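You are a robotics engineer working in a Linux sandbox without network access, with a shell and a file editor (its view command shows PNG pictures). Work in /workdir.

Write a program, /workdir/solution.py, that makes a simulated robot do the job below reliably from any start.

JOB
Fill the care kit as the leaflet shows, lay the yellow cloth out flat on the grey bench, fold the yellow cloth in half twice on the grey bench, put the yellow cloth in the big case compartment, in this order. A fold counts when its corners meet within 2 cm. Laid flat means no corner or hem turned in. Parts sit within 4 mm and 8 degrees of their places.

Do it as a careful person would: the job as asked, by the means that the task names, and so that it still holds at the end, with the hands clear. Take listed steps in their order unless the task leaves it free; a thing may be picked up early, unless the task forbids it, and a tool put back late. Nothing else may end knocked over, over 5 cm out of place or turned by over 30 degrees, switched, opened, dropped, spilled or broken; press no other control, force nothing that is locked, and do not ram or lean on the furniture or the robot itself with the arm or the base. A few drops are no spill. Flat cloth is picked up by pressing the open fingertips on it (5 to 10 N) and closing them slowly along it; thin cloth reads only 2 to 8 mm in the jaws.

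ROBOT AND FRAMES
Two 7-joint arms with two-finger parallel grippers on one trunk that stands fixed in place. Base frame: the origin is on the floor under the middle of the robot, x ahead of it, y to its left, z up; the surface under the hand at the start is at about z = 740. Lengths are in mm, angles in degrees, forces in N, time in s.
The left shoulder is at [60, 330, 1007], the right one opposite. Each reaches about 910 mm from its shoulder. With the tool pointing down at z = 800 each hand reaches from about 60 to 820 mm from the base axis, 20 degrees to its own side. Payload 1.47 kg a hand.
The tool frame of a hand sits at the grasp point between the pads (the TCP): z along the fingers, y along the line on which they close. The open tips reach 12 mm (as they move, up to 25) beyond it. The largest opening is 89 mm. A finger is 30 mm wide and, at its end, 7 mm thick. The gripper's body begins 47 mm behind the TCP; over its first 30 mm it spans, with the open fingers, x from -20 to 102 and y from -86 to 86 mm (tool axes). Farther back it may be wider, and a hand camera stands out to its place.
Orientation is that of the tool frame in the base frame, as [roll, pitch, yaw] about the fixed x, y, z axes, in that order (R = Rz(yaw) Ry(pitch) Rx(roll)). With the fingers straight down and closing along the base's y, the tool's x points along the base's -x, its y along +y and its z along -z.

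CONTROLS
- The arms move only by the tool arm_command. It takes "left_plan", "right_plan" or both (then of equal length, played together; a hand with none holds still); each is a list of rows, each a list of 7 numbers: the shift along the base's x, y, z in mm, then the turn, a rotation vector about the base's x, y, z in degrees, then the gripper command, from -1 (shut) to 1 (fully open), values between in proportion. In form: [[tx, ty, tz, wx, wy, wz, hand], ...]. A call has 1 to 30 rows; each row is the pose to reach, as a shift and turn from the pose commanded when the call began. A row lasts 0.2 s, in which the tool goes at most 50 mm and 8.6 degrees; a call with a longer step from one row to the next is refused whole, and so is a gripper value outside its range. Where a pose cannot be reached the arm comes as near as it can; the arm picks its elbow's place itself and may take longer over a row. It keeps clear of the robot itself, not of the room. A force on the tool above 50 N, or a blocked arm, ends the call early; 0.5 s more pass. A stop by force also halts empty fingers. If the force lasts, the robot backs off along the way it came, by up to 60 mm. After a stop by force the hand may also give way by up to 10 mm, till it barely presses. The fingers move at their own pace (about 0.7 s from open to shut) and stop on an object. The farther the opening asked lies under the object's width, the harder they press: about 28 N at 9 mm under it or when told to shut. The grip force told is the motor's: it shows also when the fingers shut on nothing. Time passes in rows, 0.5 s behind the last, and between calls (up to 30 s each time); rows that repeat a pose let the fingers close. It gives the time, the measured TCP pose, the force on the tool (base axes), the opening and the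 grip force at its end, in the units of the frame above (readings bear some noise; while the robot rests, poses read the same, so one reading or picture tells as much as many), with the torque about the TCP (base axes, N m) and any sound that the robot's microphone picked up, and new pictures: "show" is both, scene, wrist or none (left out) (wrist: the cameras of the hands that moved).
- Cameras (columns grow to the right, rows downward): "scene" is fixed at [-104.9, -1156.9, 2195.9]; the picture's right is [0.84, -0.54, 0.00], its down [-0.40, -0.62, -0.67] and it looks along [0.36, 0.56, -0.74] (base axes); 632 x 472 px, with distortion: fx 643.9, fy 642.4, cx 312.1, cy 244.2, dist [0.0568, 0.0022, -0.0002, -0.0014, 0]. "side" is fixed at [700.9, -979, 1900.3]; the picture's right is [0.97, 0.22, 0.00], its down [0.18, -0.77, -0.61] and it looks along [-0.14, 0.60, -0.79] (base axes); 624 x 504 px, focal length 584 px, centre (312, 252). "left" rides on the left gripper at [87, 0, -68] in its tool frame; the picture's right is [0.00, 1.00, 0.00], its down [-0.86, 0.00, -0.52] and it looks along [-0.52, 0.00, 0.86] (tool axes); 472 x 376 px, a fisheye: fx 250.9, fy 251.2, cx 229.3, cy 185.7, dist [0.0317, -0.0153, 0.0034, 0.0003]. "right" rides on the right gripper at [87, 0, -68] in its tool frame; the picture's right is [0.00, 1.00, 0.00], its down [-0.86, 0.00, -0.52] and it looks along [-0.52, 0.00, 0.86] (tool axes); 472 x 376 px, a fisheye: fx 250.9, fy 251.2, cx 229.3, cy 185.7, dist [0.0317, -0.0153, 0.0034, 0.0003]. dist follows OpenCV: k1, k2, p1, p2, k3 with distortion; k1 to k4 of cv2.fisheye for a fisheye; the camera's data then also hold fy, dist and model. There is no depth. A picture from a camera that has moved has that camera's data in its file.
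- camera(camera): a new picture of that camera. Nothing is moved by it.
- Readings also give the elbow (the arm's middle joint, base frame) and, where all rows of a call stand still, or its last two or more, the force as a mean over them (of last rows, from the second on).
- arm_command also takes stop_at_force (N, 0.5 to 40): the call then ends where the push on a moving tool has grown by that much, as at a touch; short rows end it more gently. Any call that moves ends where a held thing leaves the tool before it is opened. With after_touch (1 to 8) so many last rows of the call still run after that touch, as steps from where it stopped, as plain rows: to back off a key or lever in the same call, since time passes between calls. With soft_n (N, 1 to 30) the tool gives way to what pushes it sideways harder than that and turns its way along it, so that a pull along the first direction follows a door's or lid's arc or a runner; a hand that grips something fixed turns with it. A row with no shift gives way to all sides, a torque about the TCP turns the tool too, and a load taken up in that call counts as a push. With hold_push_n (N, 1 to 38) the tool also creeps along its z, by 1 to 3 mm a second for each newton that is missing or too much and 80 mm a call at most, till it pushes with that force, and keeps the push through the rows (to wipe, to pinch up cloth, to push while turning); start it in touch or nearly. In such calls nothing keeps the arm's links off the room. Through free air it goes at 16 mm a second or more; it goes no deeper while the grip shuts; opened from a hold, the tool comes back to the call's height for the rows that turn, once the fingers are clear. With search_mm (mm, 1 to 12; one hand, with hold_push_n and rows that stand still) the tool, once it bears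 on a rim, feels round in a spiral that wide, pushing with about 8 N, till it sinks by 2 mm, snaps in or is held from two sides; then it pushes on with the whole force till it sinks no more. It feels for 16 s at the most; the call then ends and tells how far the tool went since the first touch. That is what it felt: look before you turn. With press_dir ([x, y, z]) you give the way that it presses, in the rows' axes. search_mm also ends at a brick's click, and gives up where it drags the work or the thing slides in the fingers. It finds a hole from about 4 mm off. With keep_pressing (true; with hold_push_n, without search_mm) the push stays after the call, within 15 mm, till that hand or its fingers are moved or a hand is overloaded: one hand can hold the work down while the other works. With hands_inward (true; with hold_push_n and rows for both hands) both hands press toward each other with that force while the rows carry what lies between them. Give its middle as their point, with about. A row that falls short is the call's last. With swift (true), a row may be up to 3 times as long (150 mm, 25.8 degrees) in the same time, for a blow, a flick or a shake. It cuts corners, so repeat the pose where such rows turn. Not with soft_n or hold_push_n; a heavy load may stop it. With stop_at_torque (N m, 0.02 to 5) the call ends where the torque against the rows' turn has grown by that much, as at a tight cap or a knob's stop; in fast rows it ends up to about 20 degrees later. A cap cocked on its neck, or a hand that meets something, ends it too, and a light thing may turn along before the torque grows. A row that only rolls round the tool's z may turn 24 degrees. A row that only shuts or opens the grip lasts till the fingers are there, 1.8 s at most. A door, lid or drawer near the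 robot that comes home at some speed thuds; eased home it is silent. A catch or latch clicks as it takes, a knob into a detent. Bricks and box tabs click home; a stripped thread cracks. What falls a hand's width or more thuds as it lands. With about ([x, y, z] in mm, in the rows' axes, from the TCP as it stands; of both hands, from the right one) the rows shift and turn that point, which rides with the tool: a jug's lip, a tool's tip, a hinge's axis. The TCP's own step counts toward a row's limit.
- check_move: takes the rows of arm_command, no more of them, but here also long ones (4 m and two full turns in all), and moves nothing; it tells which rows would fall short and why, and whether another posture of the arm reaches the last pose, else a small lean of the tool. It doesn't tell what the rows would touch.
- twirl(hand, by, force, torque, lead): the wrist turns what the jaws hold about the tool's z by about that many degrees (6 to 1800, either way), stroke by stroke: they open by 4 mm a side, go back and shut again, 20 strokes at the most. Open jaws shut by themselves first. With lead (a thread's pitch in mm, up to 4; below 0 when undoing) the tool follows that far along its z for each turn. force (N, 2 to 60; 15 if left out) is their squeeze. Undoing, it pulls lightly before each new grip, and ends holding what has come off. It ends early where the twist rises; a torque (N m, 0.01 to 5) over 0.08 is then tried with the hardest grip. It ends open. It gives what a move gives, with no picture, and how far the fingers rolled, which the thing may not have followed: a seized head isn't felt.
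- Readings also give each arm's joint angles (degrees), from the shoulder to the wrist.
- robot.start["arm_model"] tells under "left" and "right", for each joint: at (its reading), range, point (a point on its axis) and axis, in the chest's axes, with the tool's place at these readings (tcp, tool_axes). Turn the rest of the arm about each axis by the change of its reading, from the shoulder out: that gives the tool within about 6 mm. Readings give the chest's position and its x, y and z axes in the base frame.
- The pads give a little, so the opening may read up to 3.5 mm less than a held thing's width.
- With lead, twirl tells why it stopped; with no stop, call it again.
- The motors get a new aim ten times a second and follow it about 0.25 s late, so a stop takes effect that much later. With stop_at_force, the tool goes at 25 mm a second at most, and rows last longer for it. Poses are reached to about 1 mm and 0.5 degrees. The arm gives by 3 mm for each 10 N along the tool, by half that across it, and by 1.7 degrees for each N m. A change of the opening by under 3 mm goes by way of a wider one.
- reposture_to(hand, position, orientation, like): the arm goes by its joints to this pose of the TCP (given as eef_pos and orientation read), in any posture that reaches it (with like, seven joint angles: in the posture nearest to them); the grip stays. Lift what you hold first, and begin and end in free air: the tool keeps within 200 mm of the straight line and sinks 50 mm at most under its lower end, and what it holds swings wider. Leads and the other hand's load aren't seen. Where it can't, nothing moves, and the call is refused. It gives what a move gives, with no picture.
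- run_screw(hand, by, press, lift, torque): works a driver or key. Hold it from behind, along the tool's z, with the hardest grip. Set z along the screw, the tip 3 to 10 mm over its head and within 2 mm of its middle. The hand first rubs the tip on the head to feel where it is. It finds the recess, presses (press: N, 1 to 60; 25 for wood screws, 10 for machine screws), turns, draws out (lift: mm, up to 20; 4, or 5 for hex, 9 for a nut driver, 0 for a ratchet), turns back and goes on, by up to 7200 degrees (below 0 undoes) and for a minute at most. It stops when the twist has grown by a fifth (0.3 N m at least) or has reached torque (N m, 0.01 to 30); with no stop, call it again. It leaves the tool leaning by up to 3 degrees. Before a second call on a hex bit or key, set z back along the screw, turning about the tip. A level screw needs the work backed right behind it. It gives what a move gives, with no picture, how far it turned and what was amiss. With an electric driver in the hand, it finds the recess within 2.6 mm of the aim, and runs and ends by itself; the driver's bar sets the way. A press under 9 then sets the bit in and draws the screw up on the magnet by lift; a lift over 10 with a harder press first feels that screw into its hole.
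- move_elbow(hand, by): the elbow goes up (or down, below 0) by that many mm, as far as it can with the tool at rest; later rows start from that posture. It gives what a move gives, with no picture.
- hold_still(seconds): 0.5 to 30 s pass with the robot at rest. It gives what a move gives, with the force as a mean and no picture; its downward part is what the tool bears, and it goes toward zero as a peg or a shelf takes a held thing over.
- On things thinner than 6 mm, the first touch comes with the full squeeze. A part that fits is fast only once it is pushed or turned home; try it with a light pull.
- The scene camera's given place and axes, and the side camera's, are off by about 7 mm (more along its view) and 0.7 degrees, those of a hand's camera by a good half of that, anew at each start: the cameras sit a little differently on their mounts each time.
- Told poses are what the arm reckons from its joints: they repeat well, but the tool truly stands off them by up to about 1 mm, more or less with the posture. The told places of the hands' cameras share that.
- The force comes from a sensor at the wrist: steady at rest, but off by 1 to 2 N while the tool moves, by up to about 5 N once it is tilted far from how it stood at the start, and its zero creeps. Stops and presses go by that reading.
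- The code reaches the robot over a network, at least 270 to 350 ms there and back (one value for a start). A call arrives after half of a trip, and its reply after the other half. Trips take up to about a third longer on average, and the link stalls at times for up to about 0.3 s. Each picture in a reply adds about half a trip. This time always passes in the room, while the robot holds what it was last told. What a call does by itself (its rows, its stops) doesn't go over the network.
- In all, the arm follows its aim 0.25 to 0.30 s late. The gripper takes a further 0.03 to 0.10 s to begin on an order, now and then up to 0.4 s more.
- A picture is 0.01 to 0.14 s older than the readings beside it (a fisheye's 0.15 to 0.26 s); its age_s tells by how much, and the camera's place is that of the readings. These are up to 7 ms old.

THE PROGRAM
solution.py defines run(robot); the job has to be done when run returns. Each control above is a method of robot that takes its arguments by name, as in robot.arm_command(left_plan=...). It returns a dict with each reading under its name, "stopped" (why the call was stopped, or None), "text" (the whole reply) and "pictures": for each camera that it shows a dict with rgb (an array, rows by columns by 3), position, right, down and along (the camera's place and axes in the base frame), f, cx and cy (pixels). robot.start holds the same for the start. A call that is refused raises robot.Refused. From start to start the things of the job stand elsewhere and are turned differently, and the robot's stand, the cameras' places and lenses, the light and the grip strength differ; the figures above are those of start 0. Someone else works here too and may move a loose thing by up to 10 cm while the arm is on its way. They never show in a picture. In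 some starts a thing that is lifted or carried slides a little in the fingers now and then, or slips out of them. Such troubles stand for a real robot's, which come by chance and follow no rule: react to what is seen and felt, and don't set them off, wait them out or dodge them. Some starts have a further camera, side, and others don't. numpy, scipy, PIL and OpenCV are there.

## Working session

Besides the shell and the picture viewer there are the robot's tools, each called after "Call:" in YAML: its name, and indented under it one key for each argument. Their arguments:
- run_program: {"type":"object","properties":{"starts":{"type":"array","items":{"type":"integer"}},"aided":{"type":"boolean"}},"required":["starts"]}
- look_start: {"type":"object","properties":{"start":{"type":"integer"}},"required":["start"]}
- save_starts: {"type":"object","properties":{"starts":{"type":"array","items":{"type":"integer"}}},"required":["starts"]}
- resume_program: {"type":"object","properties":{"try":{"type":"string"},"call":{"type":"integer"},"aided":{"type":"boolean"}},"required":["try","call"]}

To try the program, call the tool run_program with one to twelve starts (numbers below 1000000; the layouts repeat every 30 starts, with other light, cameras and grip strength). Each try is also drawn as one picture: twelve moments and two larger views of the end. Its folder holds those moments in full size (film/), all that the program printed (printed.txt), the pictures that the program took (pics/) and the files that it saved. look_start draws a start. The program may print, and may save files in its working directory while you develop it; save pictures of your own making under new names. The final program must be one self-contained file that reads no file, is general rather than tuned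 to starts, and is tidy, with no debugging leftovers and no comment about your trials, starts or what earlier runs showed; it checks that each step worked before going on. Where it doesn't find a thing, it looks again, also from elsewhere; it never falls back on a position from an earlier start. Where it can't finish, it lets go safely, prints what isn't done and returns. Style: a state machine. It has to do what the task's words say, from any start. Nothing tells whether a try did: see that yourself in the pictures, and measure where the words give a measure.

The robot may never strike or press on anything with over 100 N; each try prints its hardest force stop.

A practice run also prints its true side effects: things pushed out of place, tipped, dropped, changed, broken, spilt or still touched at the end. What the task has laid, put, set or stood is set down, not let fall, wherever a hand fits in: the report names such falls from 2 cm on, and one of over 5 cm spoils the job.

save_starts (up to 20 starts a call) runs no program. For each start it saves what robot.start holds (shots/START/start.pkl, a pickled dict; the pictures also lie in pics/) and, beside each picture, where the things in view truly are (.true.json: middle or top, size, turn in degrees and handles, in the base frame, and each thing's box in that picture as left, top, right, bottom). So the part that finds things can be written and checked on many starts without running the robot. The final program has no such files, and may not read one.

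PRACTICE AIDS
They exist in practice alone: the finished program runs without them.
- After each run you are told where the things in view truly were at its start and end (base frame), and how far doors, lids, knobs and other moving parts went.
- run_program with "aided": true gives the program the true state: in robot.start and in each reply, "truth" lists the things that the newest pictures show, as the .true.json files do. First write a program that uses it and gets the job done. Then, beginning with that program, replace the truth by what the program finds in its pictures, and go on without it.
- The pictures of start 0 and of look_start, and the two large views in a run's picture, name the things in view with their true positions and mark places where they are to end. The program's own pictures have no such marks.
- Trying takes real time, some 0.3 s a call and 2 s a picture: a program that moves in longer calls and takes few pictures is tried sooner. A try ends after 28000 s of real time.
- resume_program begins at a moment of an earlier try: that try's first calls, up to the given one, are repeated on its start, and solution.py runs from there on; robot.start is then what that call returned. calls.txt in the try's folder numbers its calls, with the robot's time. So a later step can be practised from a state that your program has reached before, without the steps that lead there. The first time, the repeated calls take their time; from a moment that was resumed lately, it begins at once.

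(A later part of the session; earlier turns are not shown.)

```bash
cd /workdir; cat src/a_geometry.py src/b_motion.py src/f_cloth.py
```

```text
import time
from collections import Counter
from dataclasses import dataclass
from itertools import permutations, product

import cv2
import numpy as np
from scipy import ndimage, optimize
from scipy.spatial.transform import Rotation

# Lengths are in mm, angles in degrees, forces in N; places are in the base frame.
BENCH_Z = 740.0
HANDS = ("left", "right")
UP = np.array([0.0, 0.0, 1.0])
FULLY_OPEN = 88.8
HOVER_Z = BENCH_Z + 140


class Trouble(Exception):
    """A step did not work; the state that began it decides what comes next."""


# ------------------------------------------------------------------ geometry

def vec(*parts):
    return np.hstack(parts).astype(float)


def norm(v):
    return np.linalg.norm(v, axis=-1)


def unit(v):
    v = np.asarray(v, float)
    return v / np.maximum(norm(v), 1e-9)[..., None]


def turn(rotation_vector):
    return Rotation.from_rotvec(rotation_vector, degrees=True).as_matrix()


def turn_vector(matrix):
    return Rotation.from_matrix(matrix).as_rotvec(degrees=True)


def swing(a, b):
    """The shortest turn that takes direction a to direction b."""
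    axis = np.cross(a, b)
    return turn(unit(axis) * np.degrees(np.arctan2(norm(axis), np.dot(a, b))))


def angle_between(a, b):
    return np.degrees(np.arccos(np.clip(np.sum(unit(a) * unit(b), axis=-1), -1, 1)))


def bearing(v):
    return np.degrees(np.arctan2(v[1], v[0]))


def toward(angle):
    return np.array([np.cos(np.radians(angle)), np.sin(np.radians(angle))])


def wrap(angle, period=360.0):
    return (angle + period / 2) % period - period / 2


def down(yaw, lean=(0.0, 0.0)):
    """Tool axes with the fingers down. The camera rides on the side opposite to the yaw's
    direction; the fingertips are swung along the level vector lean by its length in degrees."""
    return turn([lean[1], -lean[0], 0]) @ turn([0, 0, yaw]) @ np.diag([-1.0, 1.0, -1.0])


def yaw_and_lean(axes):
    lean = swing(-UP, axes[:, 2])
    about = turn_vector(lean)
    return bearing(-(lean.T @ axes)[:, 0]), np.array([-about[1], about[0]])


class Pose:
    """A place with axes; pose(points) takes a thing's own points to the frame in which it stands."""

    def __init__(self, place=(0, 0, 0), axes=np.eye(3)):
        self.place, self.axes = np.array(place, float), np.array(axes, float)

    def __call__(self, points):
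        return np.asarray(points, float) @ self.axes.T + self.place

    def __matmul__(self, other):
        return Pose(self(other.place), self.axes @ other.axes)

    def __iter__(self):
        return iter((self.place, self.axes))

    def own(self, points):
        return (np.asarray(points, float) - self.place) @ self.axes

    def inverse(self):
        return Pose(self.own([0, 0, 0]), self.axes.T)

    def raised(self, by):
        return Pose(self.place + by * UP, self.axes)

    def moved(self, change):
        """Shifted by change[:3] and turned about its place by the rotation vector change[3:]."""
        return Pose(self.place + change[:3], turn(change[3:]) @ self.axes)


def level_pose(x, y, z, yaw):
    return Pose([x, y, z], turn([0, 0, yaw]))


def tip_reach(opening):
    """How far the fingertips stand out beyond the TCP."""
    return float(np.interp(opening, [0, 15, 30, 50, 70, 89], [25.0, 25.5, 25.1, 23.2, 19.1, 12.5]))


# ---------------------------------------------------------------------- arms

class ArmModel:
    """Kinematics of one arm, to tell beforehand what it can reach."""

    def __init__(self, start, hand):
        model = start["arm_model"][hand]
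        chest, axes = np.array(start["chest position"]), np.array(start["chest axes"]).T
        self.at = np.array(model["at"])
        self.low, self.high = np.array(model["range"]).T
        self.points = chest + np.array(model["point"]) @ axes.T
        self.axes = np.array(model["axis"]) @ axes.T
        self.tcp = chest + axes @ model["tcp"]
        self.tool = axes @ np.array(model["tool_axes"]).T
        self.shoulder = self.points[0]
        self.side = 1.0 if hand == "left" else -1.0

    def forward(self, joints):
        """The TCP, the tool's axes, and each joint's point and axis."""
        total, shift, points, axes = np.eye(3), np.zeros(3), [], []
        for point, axis, own in zip(self.points, self.axes, turn(self.axes * (joints - self.at)[:, None])):
            points.append(total @ point + shift)
            axes.append(total @ axis)
            total = total @ own
            shift = points[-1] - total @ point
        return total @ self.tcp + shift, total @ self.tool, np.array(points), np.array(axes)

    def solve(self, place, tool, joints, margin=4.0):
        """Joint angles near the given ones for a pose, with the elbow kept up; None if out of reach."""
        joints = np.array(joints, float)
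        for _ in range(40):
            tcp, now, points, axes = self.forward(joints)
            miss = vec((place - tcp) / 5, turn_vector(tool @ now.T))
            if norm(miss) < 0.2:
                return joints
            jacobian = np.vstack([np.cross(axes, tcp - points).T * np.radians(1) / 5, axes.T])
            inverse = jacobian.T @ np.linalg.inv(jacobian @ jacobian.T + 0.02 * np.eye(6))
            step = inverse @ miss
            joints = np.clip(joints + step * min(1.0, 20 / np.abs(step).max()), self.low + margin, self.high - margin)
        return None

    def heading(self, place):
        return bearing(place[:2] - self.shoulder[:2])

    def twist(self, place, tool):
        """How far the last joint is wound at a pose; it cannot pass from 360 on to 0."""
        return (yaw_and_lean(tool)[0] - self.heading(place - 247 * tool[:, 2])) % 360

    def posture(self, place, tool):
        """The elbow-up posture for a pose, or None."""
        seed = [-self.side * self.heading(place - 247 * tool[:, 2]), 10, 0, 100, 0, 70,
                self.side * np.clip(self.twist(place, tool) - 180, -165, 165)]
        return self.solve(place, tool, seed)

    def links(self, place, tool):
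        """Points along the arm from its elbow to its wrist, at a pose; None if that is out of reach."""
        joints = self.posture(place, tool)
        if joints is None or joints[5] < 20:
            return None
        elbow, forearm, wrist = self.forward(joints)[2][3:6]
        return np.vstack([np.linspace(elbow, forearm, 8), np.linspace(forearm, wrist, 4)])


class Arms:
    """Moves the hands through absolute poses and keeps the newest readings."""

    def __init__(self, robot):
        self.robot = robot
        self.readings = robot.start
        self.model = {hand: ArmModel(robot.start, hand) for hand in HANDS}
        self.asked = {hand: FULLY_OPEN if self.opening(hand) > 85 else 0.0 for hand in HANDS}

    def place(self, hand):
        return np.array(self.readings[hand + "_eef_pos"], float)

    def tool(self, hand):
        return Rotation.from_euler("xyz", self.readings[hand + "_orientation"], degrees=True).as_matrix()

    def pose(self, hand):
        return Pose(self.place(hand), self.tool(hand))

    def opening(self, hand):
        return self.readings[hand + "_width"]

    def force(self, hand):
        return np.array(self.readings[hand + "_force"], float)

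    def joints(self, hand):
        return np.array(self.readings[hand + "_joint angles"], float)

    def call(self, control, **arguments):
        try:
            reply = getattr(self.robot, control)(**arguments)
        except self.robot.Refused as refusal:
            raise Trouble(f"{control} was refused: {refusal}")
        if "left_eef_pos" in reply:
            self.readings = reply
        return reply

    def grip_value(self, hand):
        return float(np.clip(2 * self.asked[hand] / FULLY_OPEN - 1, -1, 1))

    def present_pose(self, hand):
        """Place, yaw and lean, the yaw counted as the last joint is wound."""
        model, place, tool = self.model[hand], self.place(hand), self.tool(hand)
        yaw, lean = yaw_and_lean(tool)
        wound = model.heading(place - 247 * tool[:, 2]) + 180 + model.side * self.joints(hand)[6]
        return vec(place, wound + wrap(yaw - wound), lean)

    def wound_pose(self, hand, place, tool, before):
        """The same for a pose to come: the yaw is wound so that the last joint stays in its range."""
        if tool is None:
            return vec(place, before[3:])
        yaw, lean = yaw_and_lean(tool)
        heading = self.model[hand].heading(np.asarray(place) - 247 * tool[:, 2])
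        near = before[3] + wrap(yaw - before[3])
        return vec(place, near if -12 < near - heading < 372 else heading + (yaw - heading) % 360, lean)

    def move(self, step=45.0, wait=0, turn_step=8.0, **options):
        """Takes left and/or right through lists of (place, tool axes or None), leg by leg together.
        Returns why it stopped early, or None."""
        legs = {hand: options.pop(hand) for hand in HANDS if hand in options}
        poses = {hand: [self.present_pose(hand)] for hand in legs}
        for leg in zip(*legs.values()):
            ends = {hand: self.wound_pose(hand, *goal, poses[hand][-1]) for hand, goal in zip(legs, leg)}
            changes = [ends[hand] - poses[hand][-1] for hand in legs]
            count = int(np.ceil(max(max(norm(c[:3]) / step, (abs(c[3]) + norm(c[4:])) / turn_step, 1) for c in changes)))
            for hand in legs:
                poses[hand] += list(np.linspace(poses[hand][-1], ends[hand], count + 1)[1:])
        todo = {hand: poses[hand][1:] + poses[hand][-1:] * wait for hand in legs}
        while any(todo.values()):
            plans = {hand: self.rows_for(hand, todo[hand][:30]) for hand in legs}
            count = min(len(rows) for rows in plans.values())
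            reply = self.call("arm_command", **{hand + "_plan": plans[hand][:count] for hand in legs}, **options)
            if reply["stopped"]:
                return reply["stopped"]
            for hand in legs:
                if norm(self.place(hand) - todo[hand][count - 1][:3]) > 12 or f"{hand} hand out of reach" in reply["text"]:
                    return f"the {hand} hand fell short"
                todo[hand] = todo[hand][count:]
        return None

    def rows_for(self, hand, poses):
        place, tool, yaw = self.place(hand), self.tool(hand), self.present_pose(hand)[3]
        rows = []
        for pose in poses:
            if abs(pose[3] - yaw) > 165:
                break
            rows.append([*map(float, pose[:3] - place), *map(float, turn_vector(down(pose[3], pose[4:]) @ tool.T)),
                         self.grip_value(hand)])
        return rows

    def go(self, **legs_and_options):
        """Like move, for ways that have to be gone to their end."""
        stopped = self.move(**legs_and_options)
        if stopped:
            raise Trouble(stopped)

    def set_fingers(self, openings, steps=1, lead_in=0, **options):
        """Brings the fingers of some hands to these openings in some even steps, with the arms at rest."""
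        plans = {}
        for hand, opening in openings.items():
            first = self.asked[hand] if self.asked[hand] > self.opening(hand) - 2 else self.opening(hand)
            plans[hand + "_plan"] = [[0] * 6 + [self.grip_value(hand)]] * lead_in
            for self.asked[hand] in np.linspace(first, opening, steps + 1)[1:]:
                plans[hand + "_plan"].append([0] * 6 + [self.grip_value(hand)])
            plans[hand + "_plan"].append([0] * 6 + [self.grip_value(hand)])
        return self.call("arm_command", **plans, **options)

    def reposture(self, hand, place, tool):
        """Brings an arm into its elbow-up posture; both ends have to lie in free air."""
        like = self.model[hand].posture(place, tool)
        if like is None:
            raise Trouble(f"the {hand} arm has no posture for {np.round(place)}")
        self.call("reposture_to", hand=hand, position=list(map(float, place)), like=list(map(float, like)),
                  orientation=list(map(float, Rotation.from_matrix(tool).as_euler("xyz", degrees=True))))


# --------------------------------------------------------------------- cloth

SIDE = 312.0


def cross(a, b):
    return a[..., 0] * b[..., 1] - a[..., 1] * b[..., 0]


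def left_of(direction):
    return vec(-direction[1], direction[0])


def fit_line(points):
    """A point on the line that fits these points best, and its direction, from the first toward the last."""
    x, y, *middle = cv2.fitLine(np.float32(points), cv2.DIST_HUBER, 0.8, 0.01, 0.01).ravel()
    return vec(middle), vec(x, y) * np.sign(vec(x, y) @ (points[-1] - points[0]) + 1e-9)


def meeting(one, other):
    """Where two lines meet."""
    return one[0] + one[1] * cross(other[0] - one[0], other[1]) / (cross(one[1], other[1]) + 1e-9)


@dataclass(eq=False)
class Tip:
    """A pointed place of the cloth's outline: the directions in which the outline runs back and on from it, how far
    it runs straight those ways, how far along the outline it lies, and its score for being like a bare corner."""
    place: np.ndarray
    sides: np.ndarray
    runs: np.ndarray
    along: int
    score: float

    @property
    def merit(self):
        return 1 / (1 + np.exp(-self.score))

    @property
    def outward(self):
        return -unit(self.sides.sum(0))

    def pinch_place(self, hem):
        """Where fingers take this tip, and the direction of the pleat that they raise there. One ply buckles
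        readily only along its weave, so the pleat runs along a side; a narrow tip has more plies and is straddled."""
        along, other = self.sides[hem], self.sides[1 - hem]
        if along @ other > 0.4:
            return self.place[:2] - 24 * self.outward, -self.outward
        return self.place[:2] + (31 * other + 16 * along) / abs(cross(along, other)), along


class Outline:
    """The cloth's outline in one view, cast on a level: points 1 mm apart that run anticlockwise."""

    def __init__(self, view, z, region):
        self.view, self.eye, self.z, self.area = view, view.pose().place, z, 0.0
        yellow = cv2.resize(view.share_of("yellow", 25) * view.clear, None, fx=3, fy=3, interpolation=cv2.INTER_CUBIC)
        yellow = cv2.morphologyEx(np.uint8(yellow > 0.5), cv2.MORPH_OPEN, np.ones((4, 4), np.uint8))
        for contour in cv2.findContours(yellow, cv2.RETR_EXTERNAL, cv2.CHAIN_APPROX_NONE)[0]:
            points = view.on_level((contour[:, 0] - 1) / 3, z)[:, :2]
            area = cv2.contourArea(np.float32(points), True)
            if abs(area) > max(self.area, 4000) and region(points.mean(0)):
                self.area, self.points = abs(area), points[::int(np.sign(area))]
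        if self.area:
            points = ndimage.gaussian_filter1d(self.points, 2, axis=0, mode="wrap")
            along = vec(0, np.cumsum(norm(np.diff(points, axis=0))))
            self.points = np.c_[tuple(np.interp(np.arange(along[-1]), along, column) for column in points.T)]
            margin = cv2.erode(view.clear, np.ones((7, 7)), borderValue=0)
            self.seen = sample(margin, view.project(np.insert(self.points, 2, z, axis=1))) > 0.99

    def shading(self, place, sides):
        """How unevenly the cloth is lit in the angle between two sides, as it is where it is creased."""
        pixels = self.view.project(np.insert(place + np.mgrid[5:26:2, 5:26:2].reshape(2, -1).T @ sides, 2, self.z, axis=1))
        light = sample(self.view.hsv, pixels)[:, 2]
        return np.clip(light.std() / light.mean(), 0.01, 0.3)

    def tips(self):
        """The outline's pointed places, scored by their angle, their sharpness and their smoothness."""
        back, ahead = (np.roll(self.points, -15 * way, 0) - np.roll(self.points, -3 * way, 0) for way in (-1, 1))
        angles = np.degrees(np.arctan2(cross(ahead, back), np.sum(ahead * back, -1))) % 360
        angles += 4 * norm(np.roll(self.points, 3, 0) - np.roll(self.points, -3, 0))
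        found = []
        for k in np.flatnonzero((angles == ndimage.minimum_filter1d(angles, 25, mode="wrap")) & (angles < 175)):
            steps = [(k + way * np.arange(4, 70)) % len(self.points) for way in (-1, 1)]
            lines = [fit_line(self.points[side[:17]]) for side in steps]
            place, sides = meeting(*lines), np.array([direction for _, direction in lines])
            angle = angle_between(*sides)
            blunt = norm(self.points - place).min() * np.tan(np.radians(angle / 2))
            if blunt < 14 and angle > 25 and self.seen[np.hstack(steps)[np.r_[:10, 66:76]]].all():
                runs = [np.argmax(vec(abs(cross(self.points[side] - point, direction)) > 1.2 + np.arange(66) / 20, 1))
                        for side, (point, direction) in zip(steps, lines)]
                score = np.interp(angle, [60, 80, 90, 170], [0.7, 0, 0, -7]) - 0.55 * blunt - np.log(2.5 * self.shading(place, sides))
                found.append(Tip(place, sides, vec(runs), k, score))
        return found


class Cloth:
    """The cloth as two views show it."""

    def __init__(self, one, other):
        self.z, self.cover = one.z, min(one.area, other.area) / SIDE ** 2
        self.points = np.vstack([outline.points[outline.seen] for outline in (one, other)])
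        self.middle = np.vstack([one.points, other.points]).mean(0)
        self.girth, self.whole = len(one.points), min(one.seen.mean(), other.seen.mean()) > 0.93
        self.tips = sorted(self.matched_tips(one, other), key=lambda tip: -tip.merit)
        self.fit_sides()

    def matched_tips(self, one, other):
        """The tips that both views show. Their parallax gives their height; a raised one is seldom a corner."""
        others, base = other.tips(), other.eye[:2] - one.eye[:2]
        for tip in one.tips():
            for twin in others:
                shift = tip.place - twin.place
                parallax = shift @ unit(base)
                if abs(cross(unit(base), shift)) < 7 and -7 < parallax < 45 and tip.outward @ twin.outward > 0.8:
                    share = max(parallax, 0) / (norm(base) + parallax)
                    place = vec(tip.place, self.z) + share * (one.eye - vec(tip.place, self.z))
                    score = (tip.score + twin.score) / 2 - 0.24 * np.clip(parallax, -1, 8)
                    yield Tip(place, unit(tip.sides + twin.sides), tip.runs + twin.runs, tip.along, score)
                    break

    def fit_sides(self):
        """Fits four straight sides to the outline. They give corners (anticlockwise) and lengths; ragged tells
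        how far the outline strays from them, and clipped how far it stays short of a corner."""
        self.corners = np.float64(cv2.boxPoints(cv2.minAreaRect(np.float32(self.points))))
        for reach in (25, 10, 5):
            sides, lines = np.roll(self.corners, -1, 0) - self.corners, []
            for corner, side in zip(self.corners, sides):
                along = (self.points - corner) @ side / (side @ side)
                close = (abs(cross(unit(side), self.points - corner)) < reach) & (abs(along - 0.5) < 0.46)
                lines.append(fit_line(self.points[close]) if close.sum() > 40 else (corner, unit(side)))
            self.corners = np.array([meeting(lines[k - 1], lines[k]) for k in range(4)])
        self.lengths = norm(np.roll(self.corners, -1, 0) - self.corners)
        self.ragged = np.min([abs(cross(direction, self.points - point)) for point, direction in lines], 0).max()
        self.clipped = max(norm(self.points - corner).min() for corner in self.corners)

    def frame(self, direction):
        """The middle of the four corners, the axis between two sides that runs nearest to a direction,
        and the cloth's length along that axis and across it."""
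        halves = (self.corners + np.roll(self.corners, -1, 0)) / 2
        axes = halves - np.roll(halves, 2, 0)
        k = np.argmax(unit(axes) @ direction)
        return self.corners.mean(0), unit(axes[k]), norm(axes[k]), norm(axes[k - 1])

    def long_way(self, direction):
        """The direction of the longest side, the way round that is nearer to the given one."""
        side = unit(np.roll(self.corners, -1, 0) - self.corners)[np.argmax(self.lengths)]
        return side * np.sign(side @ direction)

    def strays_from(self, outline):
        """How far another outline runs from this one."""
        if not outline.area or not outline.seen.any():
            return np.inf
        return np.median(norm(outline.points[outline.seen][::5, None] - self.points).min(1))

    def lies_flat(self):
        diagonals = norm(self.corners[:2] - self.corners[2:])
        return self.lengths.min() > SIDE - 9 and np.ptp(diagonals) < 12 and self.ragged < 6 and self.clipped < 7

    def measures(self, length, width, unseen=0.0):
        """Whether the outline is that of a neat fold of this size, of which so much may hang out of sight."""
        over = np.sort(self.lengths) - [width, width, length, length]
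        return -14 - unseen < over.min() and over.max() < 9 and self.ragged < 10 + unseen / 3

    def is_spread(self):
        """Whether the outline is that of the whole square, short only by what wrinkles take up."""
        diagonals = norm(self.corners[:2] - self.corners[2:])
        return self.cover > 0.74 and 245 < self.lengths.min() and self.lengths.max() < SIDE + 20 and np.ptp(diagonals) < 70

    def outermost(self):
        """The points of the outline that lie farthest out toward the four corners."""
        return self.points[np.argmax(self.points @ (self.corners - self.corners.mean(0)).T, 0)]

    def hems(self):
        """Pairs of tips that may be the ends of one hem, for the left and the right hand: what each is worth,
        and whether the cloth lies on the robot's side of the hem."""
        for left, right in permutations(self.tips[:6], 2):
            span, way = (left.place - right.place)[:2], wrap(left.along - right.along, self.girth)
            if 80 < norm(span) < SIDE + 25 and unit(span)[1] > -0.1:
                likely = np.interp(abs(way), [70, 110, 290, 335, 365], [0.1, 1, 1, 0.6, 0.1]) * np.interp(norm(span), [316, 326], [1, 0.1])
                yield left.merit * right.merit * likely * (0.7 + 0.3 * unit(span)[1]), left, right, way > 0


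def bench_end(view, start, outward):
    """How far the bench goes on from a place along a direction; None if the view shows no edge there."""
    points = start + np.arange(400.0)[:, None, None] * outward + np.c_[-90:91:6] * left_of(outward)
    pixels = view.project(np.insert(points, 2, BENCH_Z, axis=2))
    bare = sample(cv2.erode(view.clear * (view.share_of("yellow") < 0.1), np.ones((13, 13))), pixels) > 0.99
    change = norm(ndimage.gaussian_filter1d(sample(view.rgb, pixels), 2, axis=0, order=1))
    steps = np.ma.median(np.ma.array(change, mask=~bare), axis=1).filled(0) * (bare.sum(1) > 6)
    peaks = np.flatnonzero((steps == ndimage.maximum_filter1d(steps, 11)) & (steps > 11))
    return next((k - 3.0 for k in peaks if 5 < k < 395), None)
```

```bash
cd /workdir; cat src/c_vision.py; cat dev/log.py dev/spy.py dev/clothonly.py dev/vary.py dev/kitonly.py
```

```text
# ------------------------------------------------------------------ pictures

def hand_boxes(opening):
    """Boxes that enclose a hand, in its tool axes: fingertips, fingers, joints, links, body, motor, camera, wrist."""
    tip, half = tip_reach(opening), opening / 2
    boxes = [((-15, half, tip - 13), (15, half + 7, tip)), ((-15, half, tip - 42), (15, half + 12, tip - 13)),
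             ((-16, half, -60), (16, half + 20, tip - 42)), ((-16, half / 2, -75), (16, 58 + 0.32 * opening, tip - 60))]
    boxes = [box for (x0, y0, z0), (x1, y1, z1) in boxes for box in (((x0, y0, z0), (x1, y1, z1)), ((x0, -y1, z0), (x1, -y0, z1)))]
    return np.array(boxes + [((-25, -53, -155), (30, 53, -47)), ((-57, -35, -120), (-25, 35, -83)),
                             ((30, -16, -100), (105, 16, -50)), ((-40, -40, -300), (40, 40, -155))], float)


def surface(boxes, spacing):
    """Points all over the faces of some boxes."""
    points = []
    for low, high in boxes:
        grid = np.stack(np.meshgrid(*(np.linspace(a, b, int((b - a) / spacing) + 2) for a, b in zip(low, high))), -1).reshape(-1, 3)
        points.append(grid[((grid == low) | (grid == high)).any(1)])
    return np.vstack(points)


MOUNT_DOUBT = np.array([4.0, 4.0, 6.0, 0.4, 0.4, 0.4])

# Ranges of hue (degrees), saturation and value (percent, the bench being 56), and how telling a match is.
COLOURS = {
    "orange": ((15, 23), (65, 95), (25, 150), 1.0), "handle": ((22, 30), (47, 69), (22, 90), 1.0),
    "brown": ((13, 28), (48, 95), (8, 48), 1.0), "label": ((26, 62), (10, 26), (22, 150), 0.5),
    "blue": ((208, 226), (45, 95), (15, 150), 1.0), "red": ((-8, 10), (58, 95), (20, 150), 1.0),
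    "green": ((115, 150), (32, 70), (15, 60), 1.0), "gold": ((36, 68), (38, 90), (8, 150), 1.0),
    "white": ((-180, 180), (-9, 13), (28, 150), 0.15), "black": ((-180, 180), (-9, 110), (-9, 25), 0.4),
    "foam": ((-180, 180), (-9, 16), (5, 32), 1.0), "wood": ((25, 37), (28, 50), (35, 150), 1.0),
    "paper": ((0, 50), (4, 30), (35, 150), 1.0), "bench": ((-180, 180), (-9, 4), (25, 150), 1.0),
    "bristle": ((-20, 50), (9, 45), (2, 30), 0.7), "yellow": ((36, 58), (44, 150), (14, 150), 1.0),
}


class Camera:
    """What is learnt about a hand's camera: how it really sits on its mount, and its colour cast."""

    def __init__(self):
        self.mount = np.zeros(6)
        self.gain = None


class View:
    """One fisheye picture of a hand's camera."""

    def __init__(self, picture, camera, hand_pose, opening):
        self.camera, self.hand_pose, self.opening = camera, hand_pose, opening
        self.told = Pose(picture["position"], np.array([picture["right"], picture["down"], picture["along"]]).T)
        self.focal, self.centre = vec(picture["f"], picture["fy"]), vec(picture["cx"], picture["cy"])
        self.bend = vec(picture["dist"][3::-1], 1)
        rgb = np.asarray(picture["rgb"], np.float32)
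        if camera.gain is None:
            light = rgb.mean(-1)
            grey = (np.ptp(rgb, axis=-1) < 0.3 * light) & (light > np.median(light))
            camera.gain = 142 / np.median(rgb[grey], axis=0)
        self.rgb = rgb * camera.gain
        self.hsv = cv2.cvtColor(cv2.GaussianBlur(self.rgb / 255, (0, 0), 0.6), cv2.COLOR_RGB2HSV) * np.float32([1, 100, 100])
        self.clear = cv2.circle(np.zeros(rgb.shape[:2], np.float32), tuple(map(int, self.centre)), 267, 1, -1)
        self.evidence_for = {}
        for box in hand_boxes(opening)[:9]:
            self.hide(hand_pose(surface([box], 20)))

    def pose(self, mount=None):
        return self.told @ Pose().moved(self.camera.mount if mount is None else mount)

    def project(self, points, mount=None):
        seen = self.pose(mount).own(points)
        radius = np.maximum(np.hypot(seen[..., 0], seen[..., 1]), 1e-9)
        angle = np.minimum(np.arctan2(radius, seen[..., 2]), 1.5)
        return self.centre + self.focal * seen[..., :2] * (angle * np.polyval(self.bend, angle ** 2) / radius)[..., None]

    def rays(self, pixels):
        offset = (np.asarray(pixels, float) - self.centre) / self.focal
        angle = bent = norm(offset)
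        for _ in range(4):
            angle = bent / np.polyval(self.bend, angle ** 2)
        return np.concatenate([unit(offset) * np.sin(angle)[..., None], np.cos(angle)[..., None]], -1) @ self.pose().axes.T

    def hide(self, points):
        """Marks what lies behind a body with these points as out of sight: clear is 0 there, elsewhere 1."""
        outline = cv2.convexHull(np.int32(np.round(self.project(points))))
        cv2.polylines(cv2.fillConvexPoly(self.clear, outline, 0), [outline], True, 0, 2)
        self.evidence_for = {}

    def share_of(self, colour, fade=6):
        """For each pixel, from 0 to 1, how well it has that colour; fade is the range of saturation in which that changes."""
        share = 1.0
        for channel, (low, high), softness in zip(range(3), COLOURS[colour], (3, fade, 6)):
            off = self.hsv[..., channel] - (low + high) / 2
            inside = (high - low) / 2 - abs(wrap(off) if channel == 0 else off)
            share = share * np.clip(0.5 + inside / softness, 0, 1)
        return share.astype(np.float32)

    def evidence(self, colour):
        """For each pixel, how much it speaks for that colour (or, below zero, against it)."""
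        if colour not in self.evidence_for:
            self.evidence_for[colour] = (self.share_of(colour) * (COLOURS[colour][3] + 0.45) - 0.45) * self.clear
        return self.evidence_for[colour]

    def on_level(self, pixels, z):
        """The points at height z that these pixels show."""
        eye, rays = self.pose().place, self.rays(pixels)
        return eye + rays * ((z - eye[2]) / np.minimum(rays[..., 2], -0.05))[..., None]


def sample(image, pixels, outside=0.0):
    """The image's values at these pixels, of any array shape."""
    flat = np.asarray(pixels, np.float32).reshape(-1, 2)
    sheet = np.resize(flat, (len(flat) // 1024 + 1, 1024, 2))
    values = cv2.remap(image, sheet, None, cv2.INTER_LINEAR, borderMode=cv2.BORDER_CONSTANT, borderValue=[outside] * 4)
    return values.reshape(-1, *image.shape[2:])[:len(flat)].reshape(np.shape(pixels)[:-1] + image.shape[2:])


def find_edges(view, points, tangents, sense, reach):
    """Looks across projected lines, reach pixels to each side, for the edges that they make in the picture.
    With sense +1 or -1 the picture has to get lighter to the line's right or left, with 0 any change counts.
    Returns the edges' pixels, their normals and how sure each is."""
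    pixels = view.project(points)
    along = unit(view.project(points + 0.3 * tangents) - pixels)
    across = along @ [[0, 1], [-1, 0]]
    offsets = np.arange(-reach - 2, reach + 2.1, 0.5)
    comb = pixels[:, None, None] + offsets[:, None, None] * across[:, None, None] + np.c_[[-1.2, 0, 1.2]] * along[:, None, None]
    slope = ndimage.gaussian_filter1d(sample(view.rgb, comb).mean(2), 1.4, axis=1, order=1, mode="nearest")
    strength = np.where(sense[:, None] == 0, norm(slope) / 1.7, sense[:, None] * slope.mean(-1))
    strength *= sample(view.clear, comb[:, :, 1]) > 0.99
    middle = strength[:, 1:-1]
    peaks = (middle > strength[:, :-2]) & (middle > strength[:, 2:]) & (strength[:, :-2] > 0) & (strength[:, 2:] > 0)
    best = np.argmax(middle * peaks * np.exp(-0.5 * (offsets[1:-1] / reach) ** 2), axis=1)
    before, peak, after = (strength[np.arange(len(best)), best + k] for k in range(3))
    offset = offsets[best + 1] + 0.25 * (before - after) / np.minimum(before - 2 * peak + after, -1e-6)
    sure = np.clip(peak / 3, 0, 1) * peaks[np.arange(len(best)), best]
    return pixels + np.where(sure > 0, offset, 0)[:, None] * across, across, sure


def fit_to_edges(thing, pose, views, doubt, reaches=(4, 3, 2, 2), remount=False):
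    """Moves a thing till its contours lie on the pictures' edges. doubt(pose) gives what is known beforehand,
    as misses in standard deviations. With remount, the camera's place on its mount is fitted too.
    Returns the pose and the share of the contours in sight that found their edge."""
    camera, share = views[0].camera, 0.0
    for reach in np.repeat(reaches, 2):
        marks, in_sight = [], 0
        for view in views:
            points, tangents, sense = thing.contours(pose.own(view.pose().place))
            marks.append((view, points, *find_edges(view, pose(points), tangents @ pose.axes.T, sense, reach)))
            in_sight += sample(view.clear, view.project(pose(points))).sum()

        def misses(change):
            now, mount = pose.moved(change[:6]), camera.mount + (change[6:] if remount else 0)
            return vec(*[np.sum((view.project(now(points), mount) - pixels) * normals, -1)
                         for view, points, pixels, normals, _ in marks], doubt(now), mount / MOUNT_DOUBT)

        steps = 0.01 * np.eye(12 if remount else 6)
        miss, sure = misses(0 * steps[0]), vec(*[mark[-1] for mark in marks])
        jacobian = np.array([misses(step) - miss for step in steps]).T / 0.01
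        weights, change = np.ones(len(miss)), 0 * steps[0]
        for _ in range(5):
            left = (miss + jacobian @ change)[:len(sure)]
            weights[:len(sure)] = 0.6 * sure / (1 + (left / (0.25 * reach)) ** 2)
            change = -np.linalg.solve(jacobian.T * weights @ jacobian + 0.02 * np.eye(len(steps)), jacobian.T * weights @ miss)
        pose, share = pose.moved(change[:6]), np.sum(sure * (abs(left) < 0.8)) / max(in_sight, 30)
        if remount:
            camera.mount = camera.mount + change[6:]
    return pose, share


def colour_match(thing, places, axes, views):
    """For many poses of a thing: its area (square mm, summed over the views) that shows in the right colours,
    less what does not."""
    own_places, own_normals, colours = thing.skin
    points = own_places @ axes.transpose(0, 2, 1) + places[:, None]
    normals = own_normals @ axes.transpose(0, 2, 1)
    score = np.zeros(len(places))
    for view in views:
        area = np.maximum(np.einsum("ijk,ijk->ij", normals, unit(view.pose().place - points)), 0)
        pixels = view.project(points)
        for colour in set(colours):
            patches = colours == colour
            score += np.sum(area[:, patches] * sample(view.evidence(colour), pixels[:, patches]), 1)
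    return score


def evolve(rate, places, axes, shift, swivel, rounds=9):
    """Breeds from the given poses the one that rate likes best; shift and swivel give the first steps' sizes."""
    random = np.random.default_rng(0)
    for scale in 0.72 ** np.arange(rounds):
        best = np.argsort(-rate(places, axes))[:int(4 + 20 * scale)]
        parents = np.tile(best, 130 // len(best))
        noise = random.normal(size=(2, len(parents), 3)) * scale * (np.arange(len(parents)) >= len(best))[:, None]
        places, axes = places[parents] + noise[0] * shift, turn(noise[1] * swivel) @ axes[parents]
    best = np.argmax(rate(places, axes))
    return Pose(places[best], axes[best])


def colour_spots(views, colour, points, count):
    """Those of the points, well apart, on which most views show a patch of that colour."""
    votes = sum(sample(cv2.GaussianBlur(view.share_of(colour) * view.clear, (0, 0), 5), view.project(points)) for view in views)
    spots = []
    while len(spots) < count and votes.max() > 0.1:
        spots.append(points[np.argmax(votes)])
        votes[norm(points[:, :2] - spots[-1][:2]) < 60] = 0
    return spots

IDS={0: [390.2, 37.1, 1080.1], 1: [446.7, 120.7, 1045.0], 2: [458.3, 64.5, 1003.2], 3: [436.1, 154.7, 1043.3], 4: [375.2, 111.3, 1082.3], 5: [443.9, 130.0, 1006.1], 6: [385.0, 71.3, 1082.6], 7: [427.5, 177.1, 1065.0], 8: [465.5, 258.7, 1006.6], 9: [376.8, 105.6, 1073.5], 10: [409.2, 216.1, 1054.6], 11: [409.6, 215.2, 1024.5], 12: [413.9, 205.7, 1073.8], 13: [453.0, 95.2, 1008.0], 14: [381.1, 91.6, 1056.9], 15: [445.9, 123.8, 1014.9], 16: [388.1, 52.9, 1072.0], 17: [447.7, 117.7, 1051.4], 18: [422.3, 190.7, 1086.5], 19: [415.1, 205.7, 1058.5], 20: [479.5, 235.7, 1010.5], 21: [437.2, 151.9, 1048.4], 22: [362.3, 147.7, 1094.4], 23: [375.9, 107.7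, 1091.6], 24: [469.9, 138.4, 1002.6], 25: [416.9, 200.3, 1069.5], 26: [429.4, 174.6, 1070.9], 27: [390.4, 31.1, 1095.3], 28: [365.9, 139.4, 1097.1], 29: [451.9, 99.5, 1050.6]}

import pickle, builtins
def which(robot): return min(IDS,key=lambda i: np.linalg.norm(np.subtract(IDS[i],robot.start['left_eef_pos'])))
LOG = open('log.txt', 'w'); TRUTH = {}; SHOTS = []
def log(*a): builtins.print(*a, file=LOG, flush=True)
def note(rep):
    for t in rep.get('truth') or []: TRUTH[t['name']] = t
    for name, p in (rep.get('pictures') or {}).items():
        SHOTS.append(dict(name=name, pic=p, truth=rep.get('truth'), readings={k: v for k, v in (rep if 'left_eef_pos' in rep else LAST[0]).items() if k not in ('pictures', 'truth')}))
LAST = [None]; LIMIT = [1e9]
class Spy:
    def __init__(s, robot):
        s._r = robot; s.start = robot.start; s.Refused = robot.Refused; s.n = 0; LAST[0] = robot.start; note(robot.start)
    def __getattr__(s, name):
        def f(**k):
            t = time.time(); s.n += 1
            try: rep = getattr(s._r, name)(**k)
            except s.Refused as e:
                log('  #', s.n, name, 'REFUSED', e); raise
            note(rep)
            if (rep.get('clock') or 0) > LIMIT[0]: raise TimeoutError('dev limit')
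            hs = [h for h in HANDS if h + '_plan' in k or k.get('hand') == h]
            if 'left_eef_pos' in rep: LAST[0] = rep
            extra = [l for l in rep['text'].split('\n') if 'reach' in l or 'sound' in l or 'heard' in l or 'short' in l]
            log(f"  #{s.n} [{rep.get('clock')} r{time.time()-t:.0f}] {name[:7]}", k.get('camera', ''), f'shot{len(SHOTS)-1}' if rep.get('pictures') else '', *[f"{h[0].upper()} {rep[h+'_eef_pos']} y{yaw_and_lean(Rotation.from_euler('xyz', rep[h+'_orientation'], degrees=True).as_matrix())[0]:.0f} j7 {rep[h+'_joint angles'][6]:.0f} w{rep[h+'_width']} F{rep[h+'_force']}" for h in hs if h + '_eef_pos' in rep], (rep['stopped'] or '')[:75], *extra)
            return rep
        return f
def dump(): pickle.dump(SHOTS, open('shots.pkl', 'wb'))
def ticket(name):
    import os
    for n in range(100):
        try: os.mkdir(f'/tmp/ticket_{name}_{n}'); return n
        except FileExistsError: pass
import functools, traceback
_run = run; _print = print
def print(*a): log('PRINT', *a)
def _spy(cls, name, after=None):
    f = getattr(cls, name)
    @functools.wraps(f)
    def g(self, *a, **k):
        t = time.process_time()
        if not a and not k: log('STATE', name)
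        r = f(self, *a, **k)
        if after: log('   >', name, after(self, r, *a), f'cpu{time.process_time()-t:.1f}')
        return r
    setattr(cls, name, g)
def _pp(p): return f'{p.place.round(1)} t{angle_between(p.axes[:, 2], UP):.0f}'
def _tr(name):
    t = TRUTH.get(name); return f"TRUE {t['centre']} t{t['tilt']}" if t else ''
def _mv(s, r):
    m = s.move
    return m and f'{m.part.name} {getattr(s.carry_on, "__name__", 0)} grip {m.grip.place.round(0)} pitch {angle_between(m.grip.axes[:, 2], -UP):.0f} open {m.opening:.0f} from {_pp(m.start)} {np.round(vec(*yaw_and_lean((m.start @ m.grip).axes)))} to {m.goal.place.round()} {np.round(vec(*yaw_and_lean((m.goal @ m.grip).axes)))}'
_AFTER = dict(choose_move=_mv, find_case=lambda s, r: f'{s.case.place.round(1)} {bearing(s.case.axes[:, 0]):.2f} {s.cameras["right"].mount.round(2)} ' + _tr('care kit case'),
    find_parts=lambda s, r: [f'{p.name} {_pp(q)} {_tr(p.name)}' for p, q in s.loose.items()],
    see_load=lambda s, r, v: f'{s.in_hand[1].place.round(1)} planned {s.move.grip.inverse().place.round(1)} {_pp(v.hand_pose @ s.in_hand[1])} {_tr(s.move.part.name)}',
    sits_right=lambda s, r, p, v: f'{p.name} {r} {_pp(s.case @ p.seat())} {_tr(p.name)}')
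def _ct(s=None):
    t = TRUTH.get('yellow cloth')
    if not t: return ''
    c = np.array(t['own_corners']); g = ' '.join(f'{i}{j}:{int(norm(c[i] - c[j]))}' for i, j in ((0, 3), (1, 2), (0, 1), (2, 3), (0, 2), (1, 3)) if norm(c[i] - c[j]) < 60)
    return f"TRUE {t['lies_open']} z{t['top_z']:.0f} {c.astype(int).tolist()} GAPS {g}"
def _sc(s, c, *a):
    if not c: return 'NONE ' + _ct()
    return (f'f{s.folds} cover {c.cover:.2f} whole {c.whole} len {c.lengths.round().astype(int).tolist()} rag {c.ragged:.1f} clip {c.clipped:.1f} quad {c.corners.round().astype(int).tolist()} tips '
            + ' '.join(f'({t.place[0]:.0f},{t.place[1]:.0f},{t.place[2]:.0f}):{t.merit:.2f}' for t in c.tips[:5]) + '\n        ' + _ct())
_AFTER.update(check_case=lambda s, r: _sc(s, s.cloth), see_cloth=_sc, measure_bench=lambda s, r: f"front {s.front:.1f} brink {s.brink:.1f} zone {s.zone.round()} case {s.case.place.round(1)} mount {s.cameras['left'].mount.round(3).tolist()}",
              pinch=lambda s, r, spots, *a: [(h, spots[h].place[:2].round().tolist(), s.arms.opening(h)) for h in spots], scoop=lambda s, r, *a: (r.round(1), s.arms.opening('left')))
for _c in ClothStates.__mro__[:-1]:
    for _n, _f in list(vars(_c).items()):
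        if callable(_f) and (_n in _AFTER or (_f.__code__.co_argcount == 1 and _n not in ('standing', '__init__') and (_f.__doc__ or _c is not Worker) and _n not in getattr(_c, '_quiet', ()))): _spy(_c, _n, _AFTER.get(_n))
_fit = fit_to_edges
def fit_to_edges(thing, pose, views, *a, **k):
    r = _fit(thing, pose, views, *a, **k)
    if len(views) == 1: log('     fit', getattr(thing, 'name', 'case'), (r[0].place - pose.place).round(1), turn_vector(r[0].axes @ pose.axes.T).round(1), f'share {r[1]:.2f}', f'trust {thing.trust(r[0], views, r[1]):.2f}' if hasattr(thing, 'trust') else '')
    return r
def run(robot):
    try: _run(Spy(robot))
    except Exception: print('CRASH', traceback.format_exc())
    finally: dump(); log('CPU', time.process_time())

KitStates.choose_move = lambda s: s.measure_bench
LIMIT[0] = 600

_R = np.random.default_rng(int(time.time() * 1000) % 100000); VAR = {}
def _variant(s):
    VAR['v'] = [(0, 0), (16, 0), (30, 0), (6, 9), (16, 9), (30, 9)][_R.integers(6)]; return VAR['v']
def _variant2(s):
    a = (0, 12, 24)[_R.integers(3)]; log('VAR aside', a); return a
def _peek(s, k):
    s.arms.call('camera', camera='left'); t = TRUTH.get('yellow cloth')
    if k == 0:
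        log('VAR', f"{VAR['v'][0]}_{VAR['v'][1]}" + ('h' if s.plan[3] > 0 else 'y'), round(s.arms.place('left')[1] - s.arms.place('right')[1]),
            '/'.join(str(int(s.arms.place('left')[2] - 25 - c[2])) for c in t['own_corners']))
    log('   PEEK', k, len(SHOTS) - 1, np.array(t['own_corners']).astype(int).tolist())
ClothStates.variant, ClothStates.variant2, ClothStates.peek = _variant, _variant2, _peek
ClothStates._quiet = ('variant', 'variant2', 'fold_x')
_cs0 = ClothStates.choose_step
def _choose_step(s):
    c, folds, clock = s.cloth, s.folds, s.arms.readings['clock']
    r = _cs0(s)
    if clock < 290 and not folds:
        if r.__name__ == 'fold_once': log('VAR FLAT')
        return s.choose_corners
    if r.__name__ in ('smooth_cloth', 'choose_corners'):
        if folds == 2 and c.cover < 0.33: log('VAR forced2'); s.folds = 2; return s.turn_packet
        if folds == 1 and c.cover < 0.58 and c.lengths.max() > 270: log('VAR forced1'); s.folds = 1; return s.slide_strip
        if not folds and clock > 380 and c.cover > 0.94 and c.lengths.min() > 297: log('VAR forced0'); return s.fold_once
    return r
_choose_step.__name__ = 'choose_step'; ClothStates.choose_step = _choose_step
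LIMIT[0] = 520

ClothStates.measure_bench = lambda s: print('KIT DONE')
```

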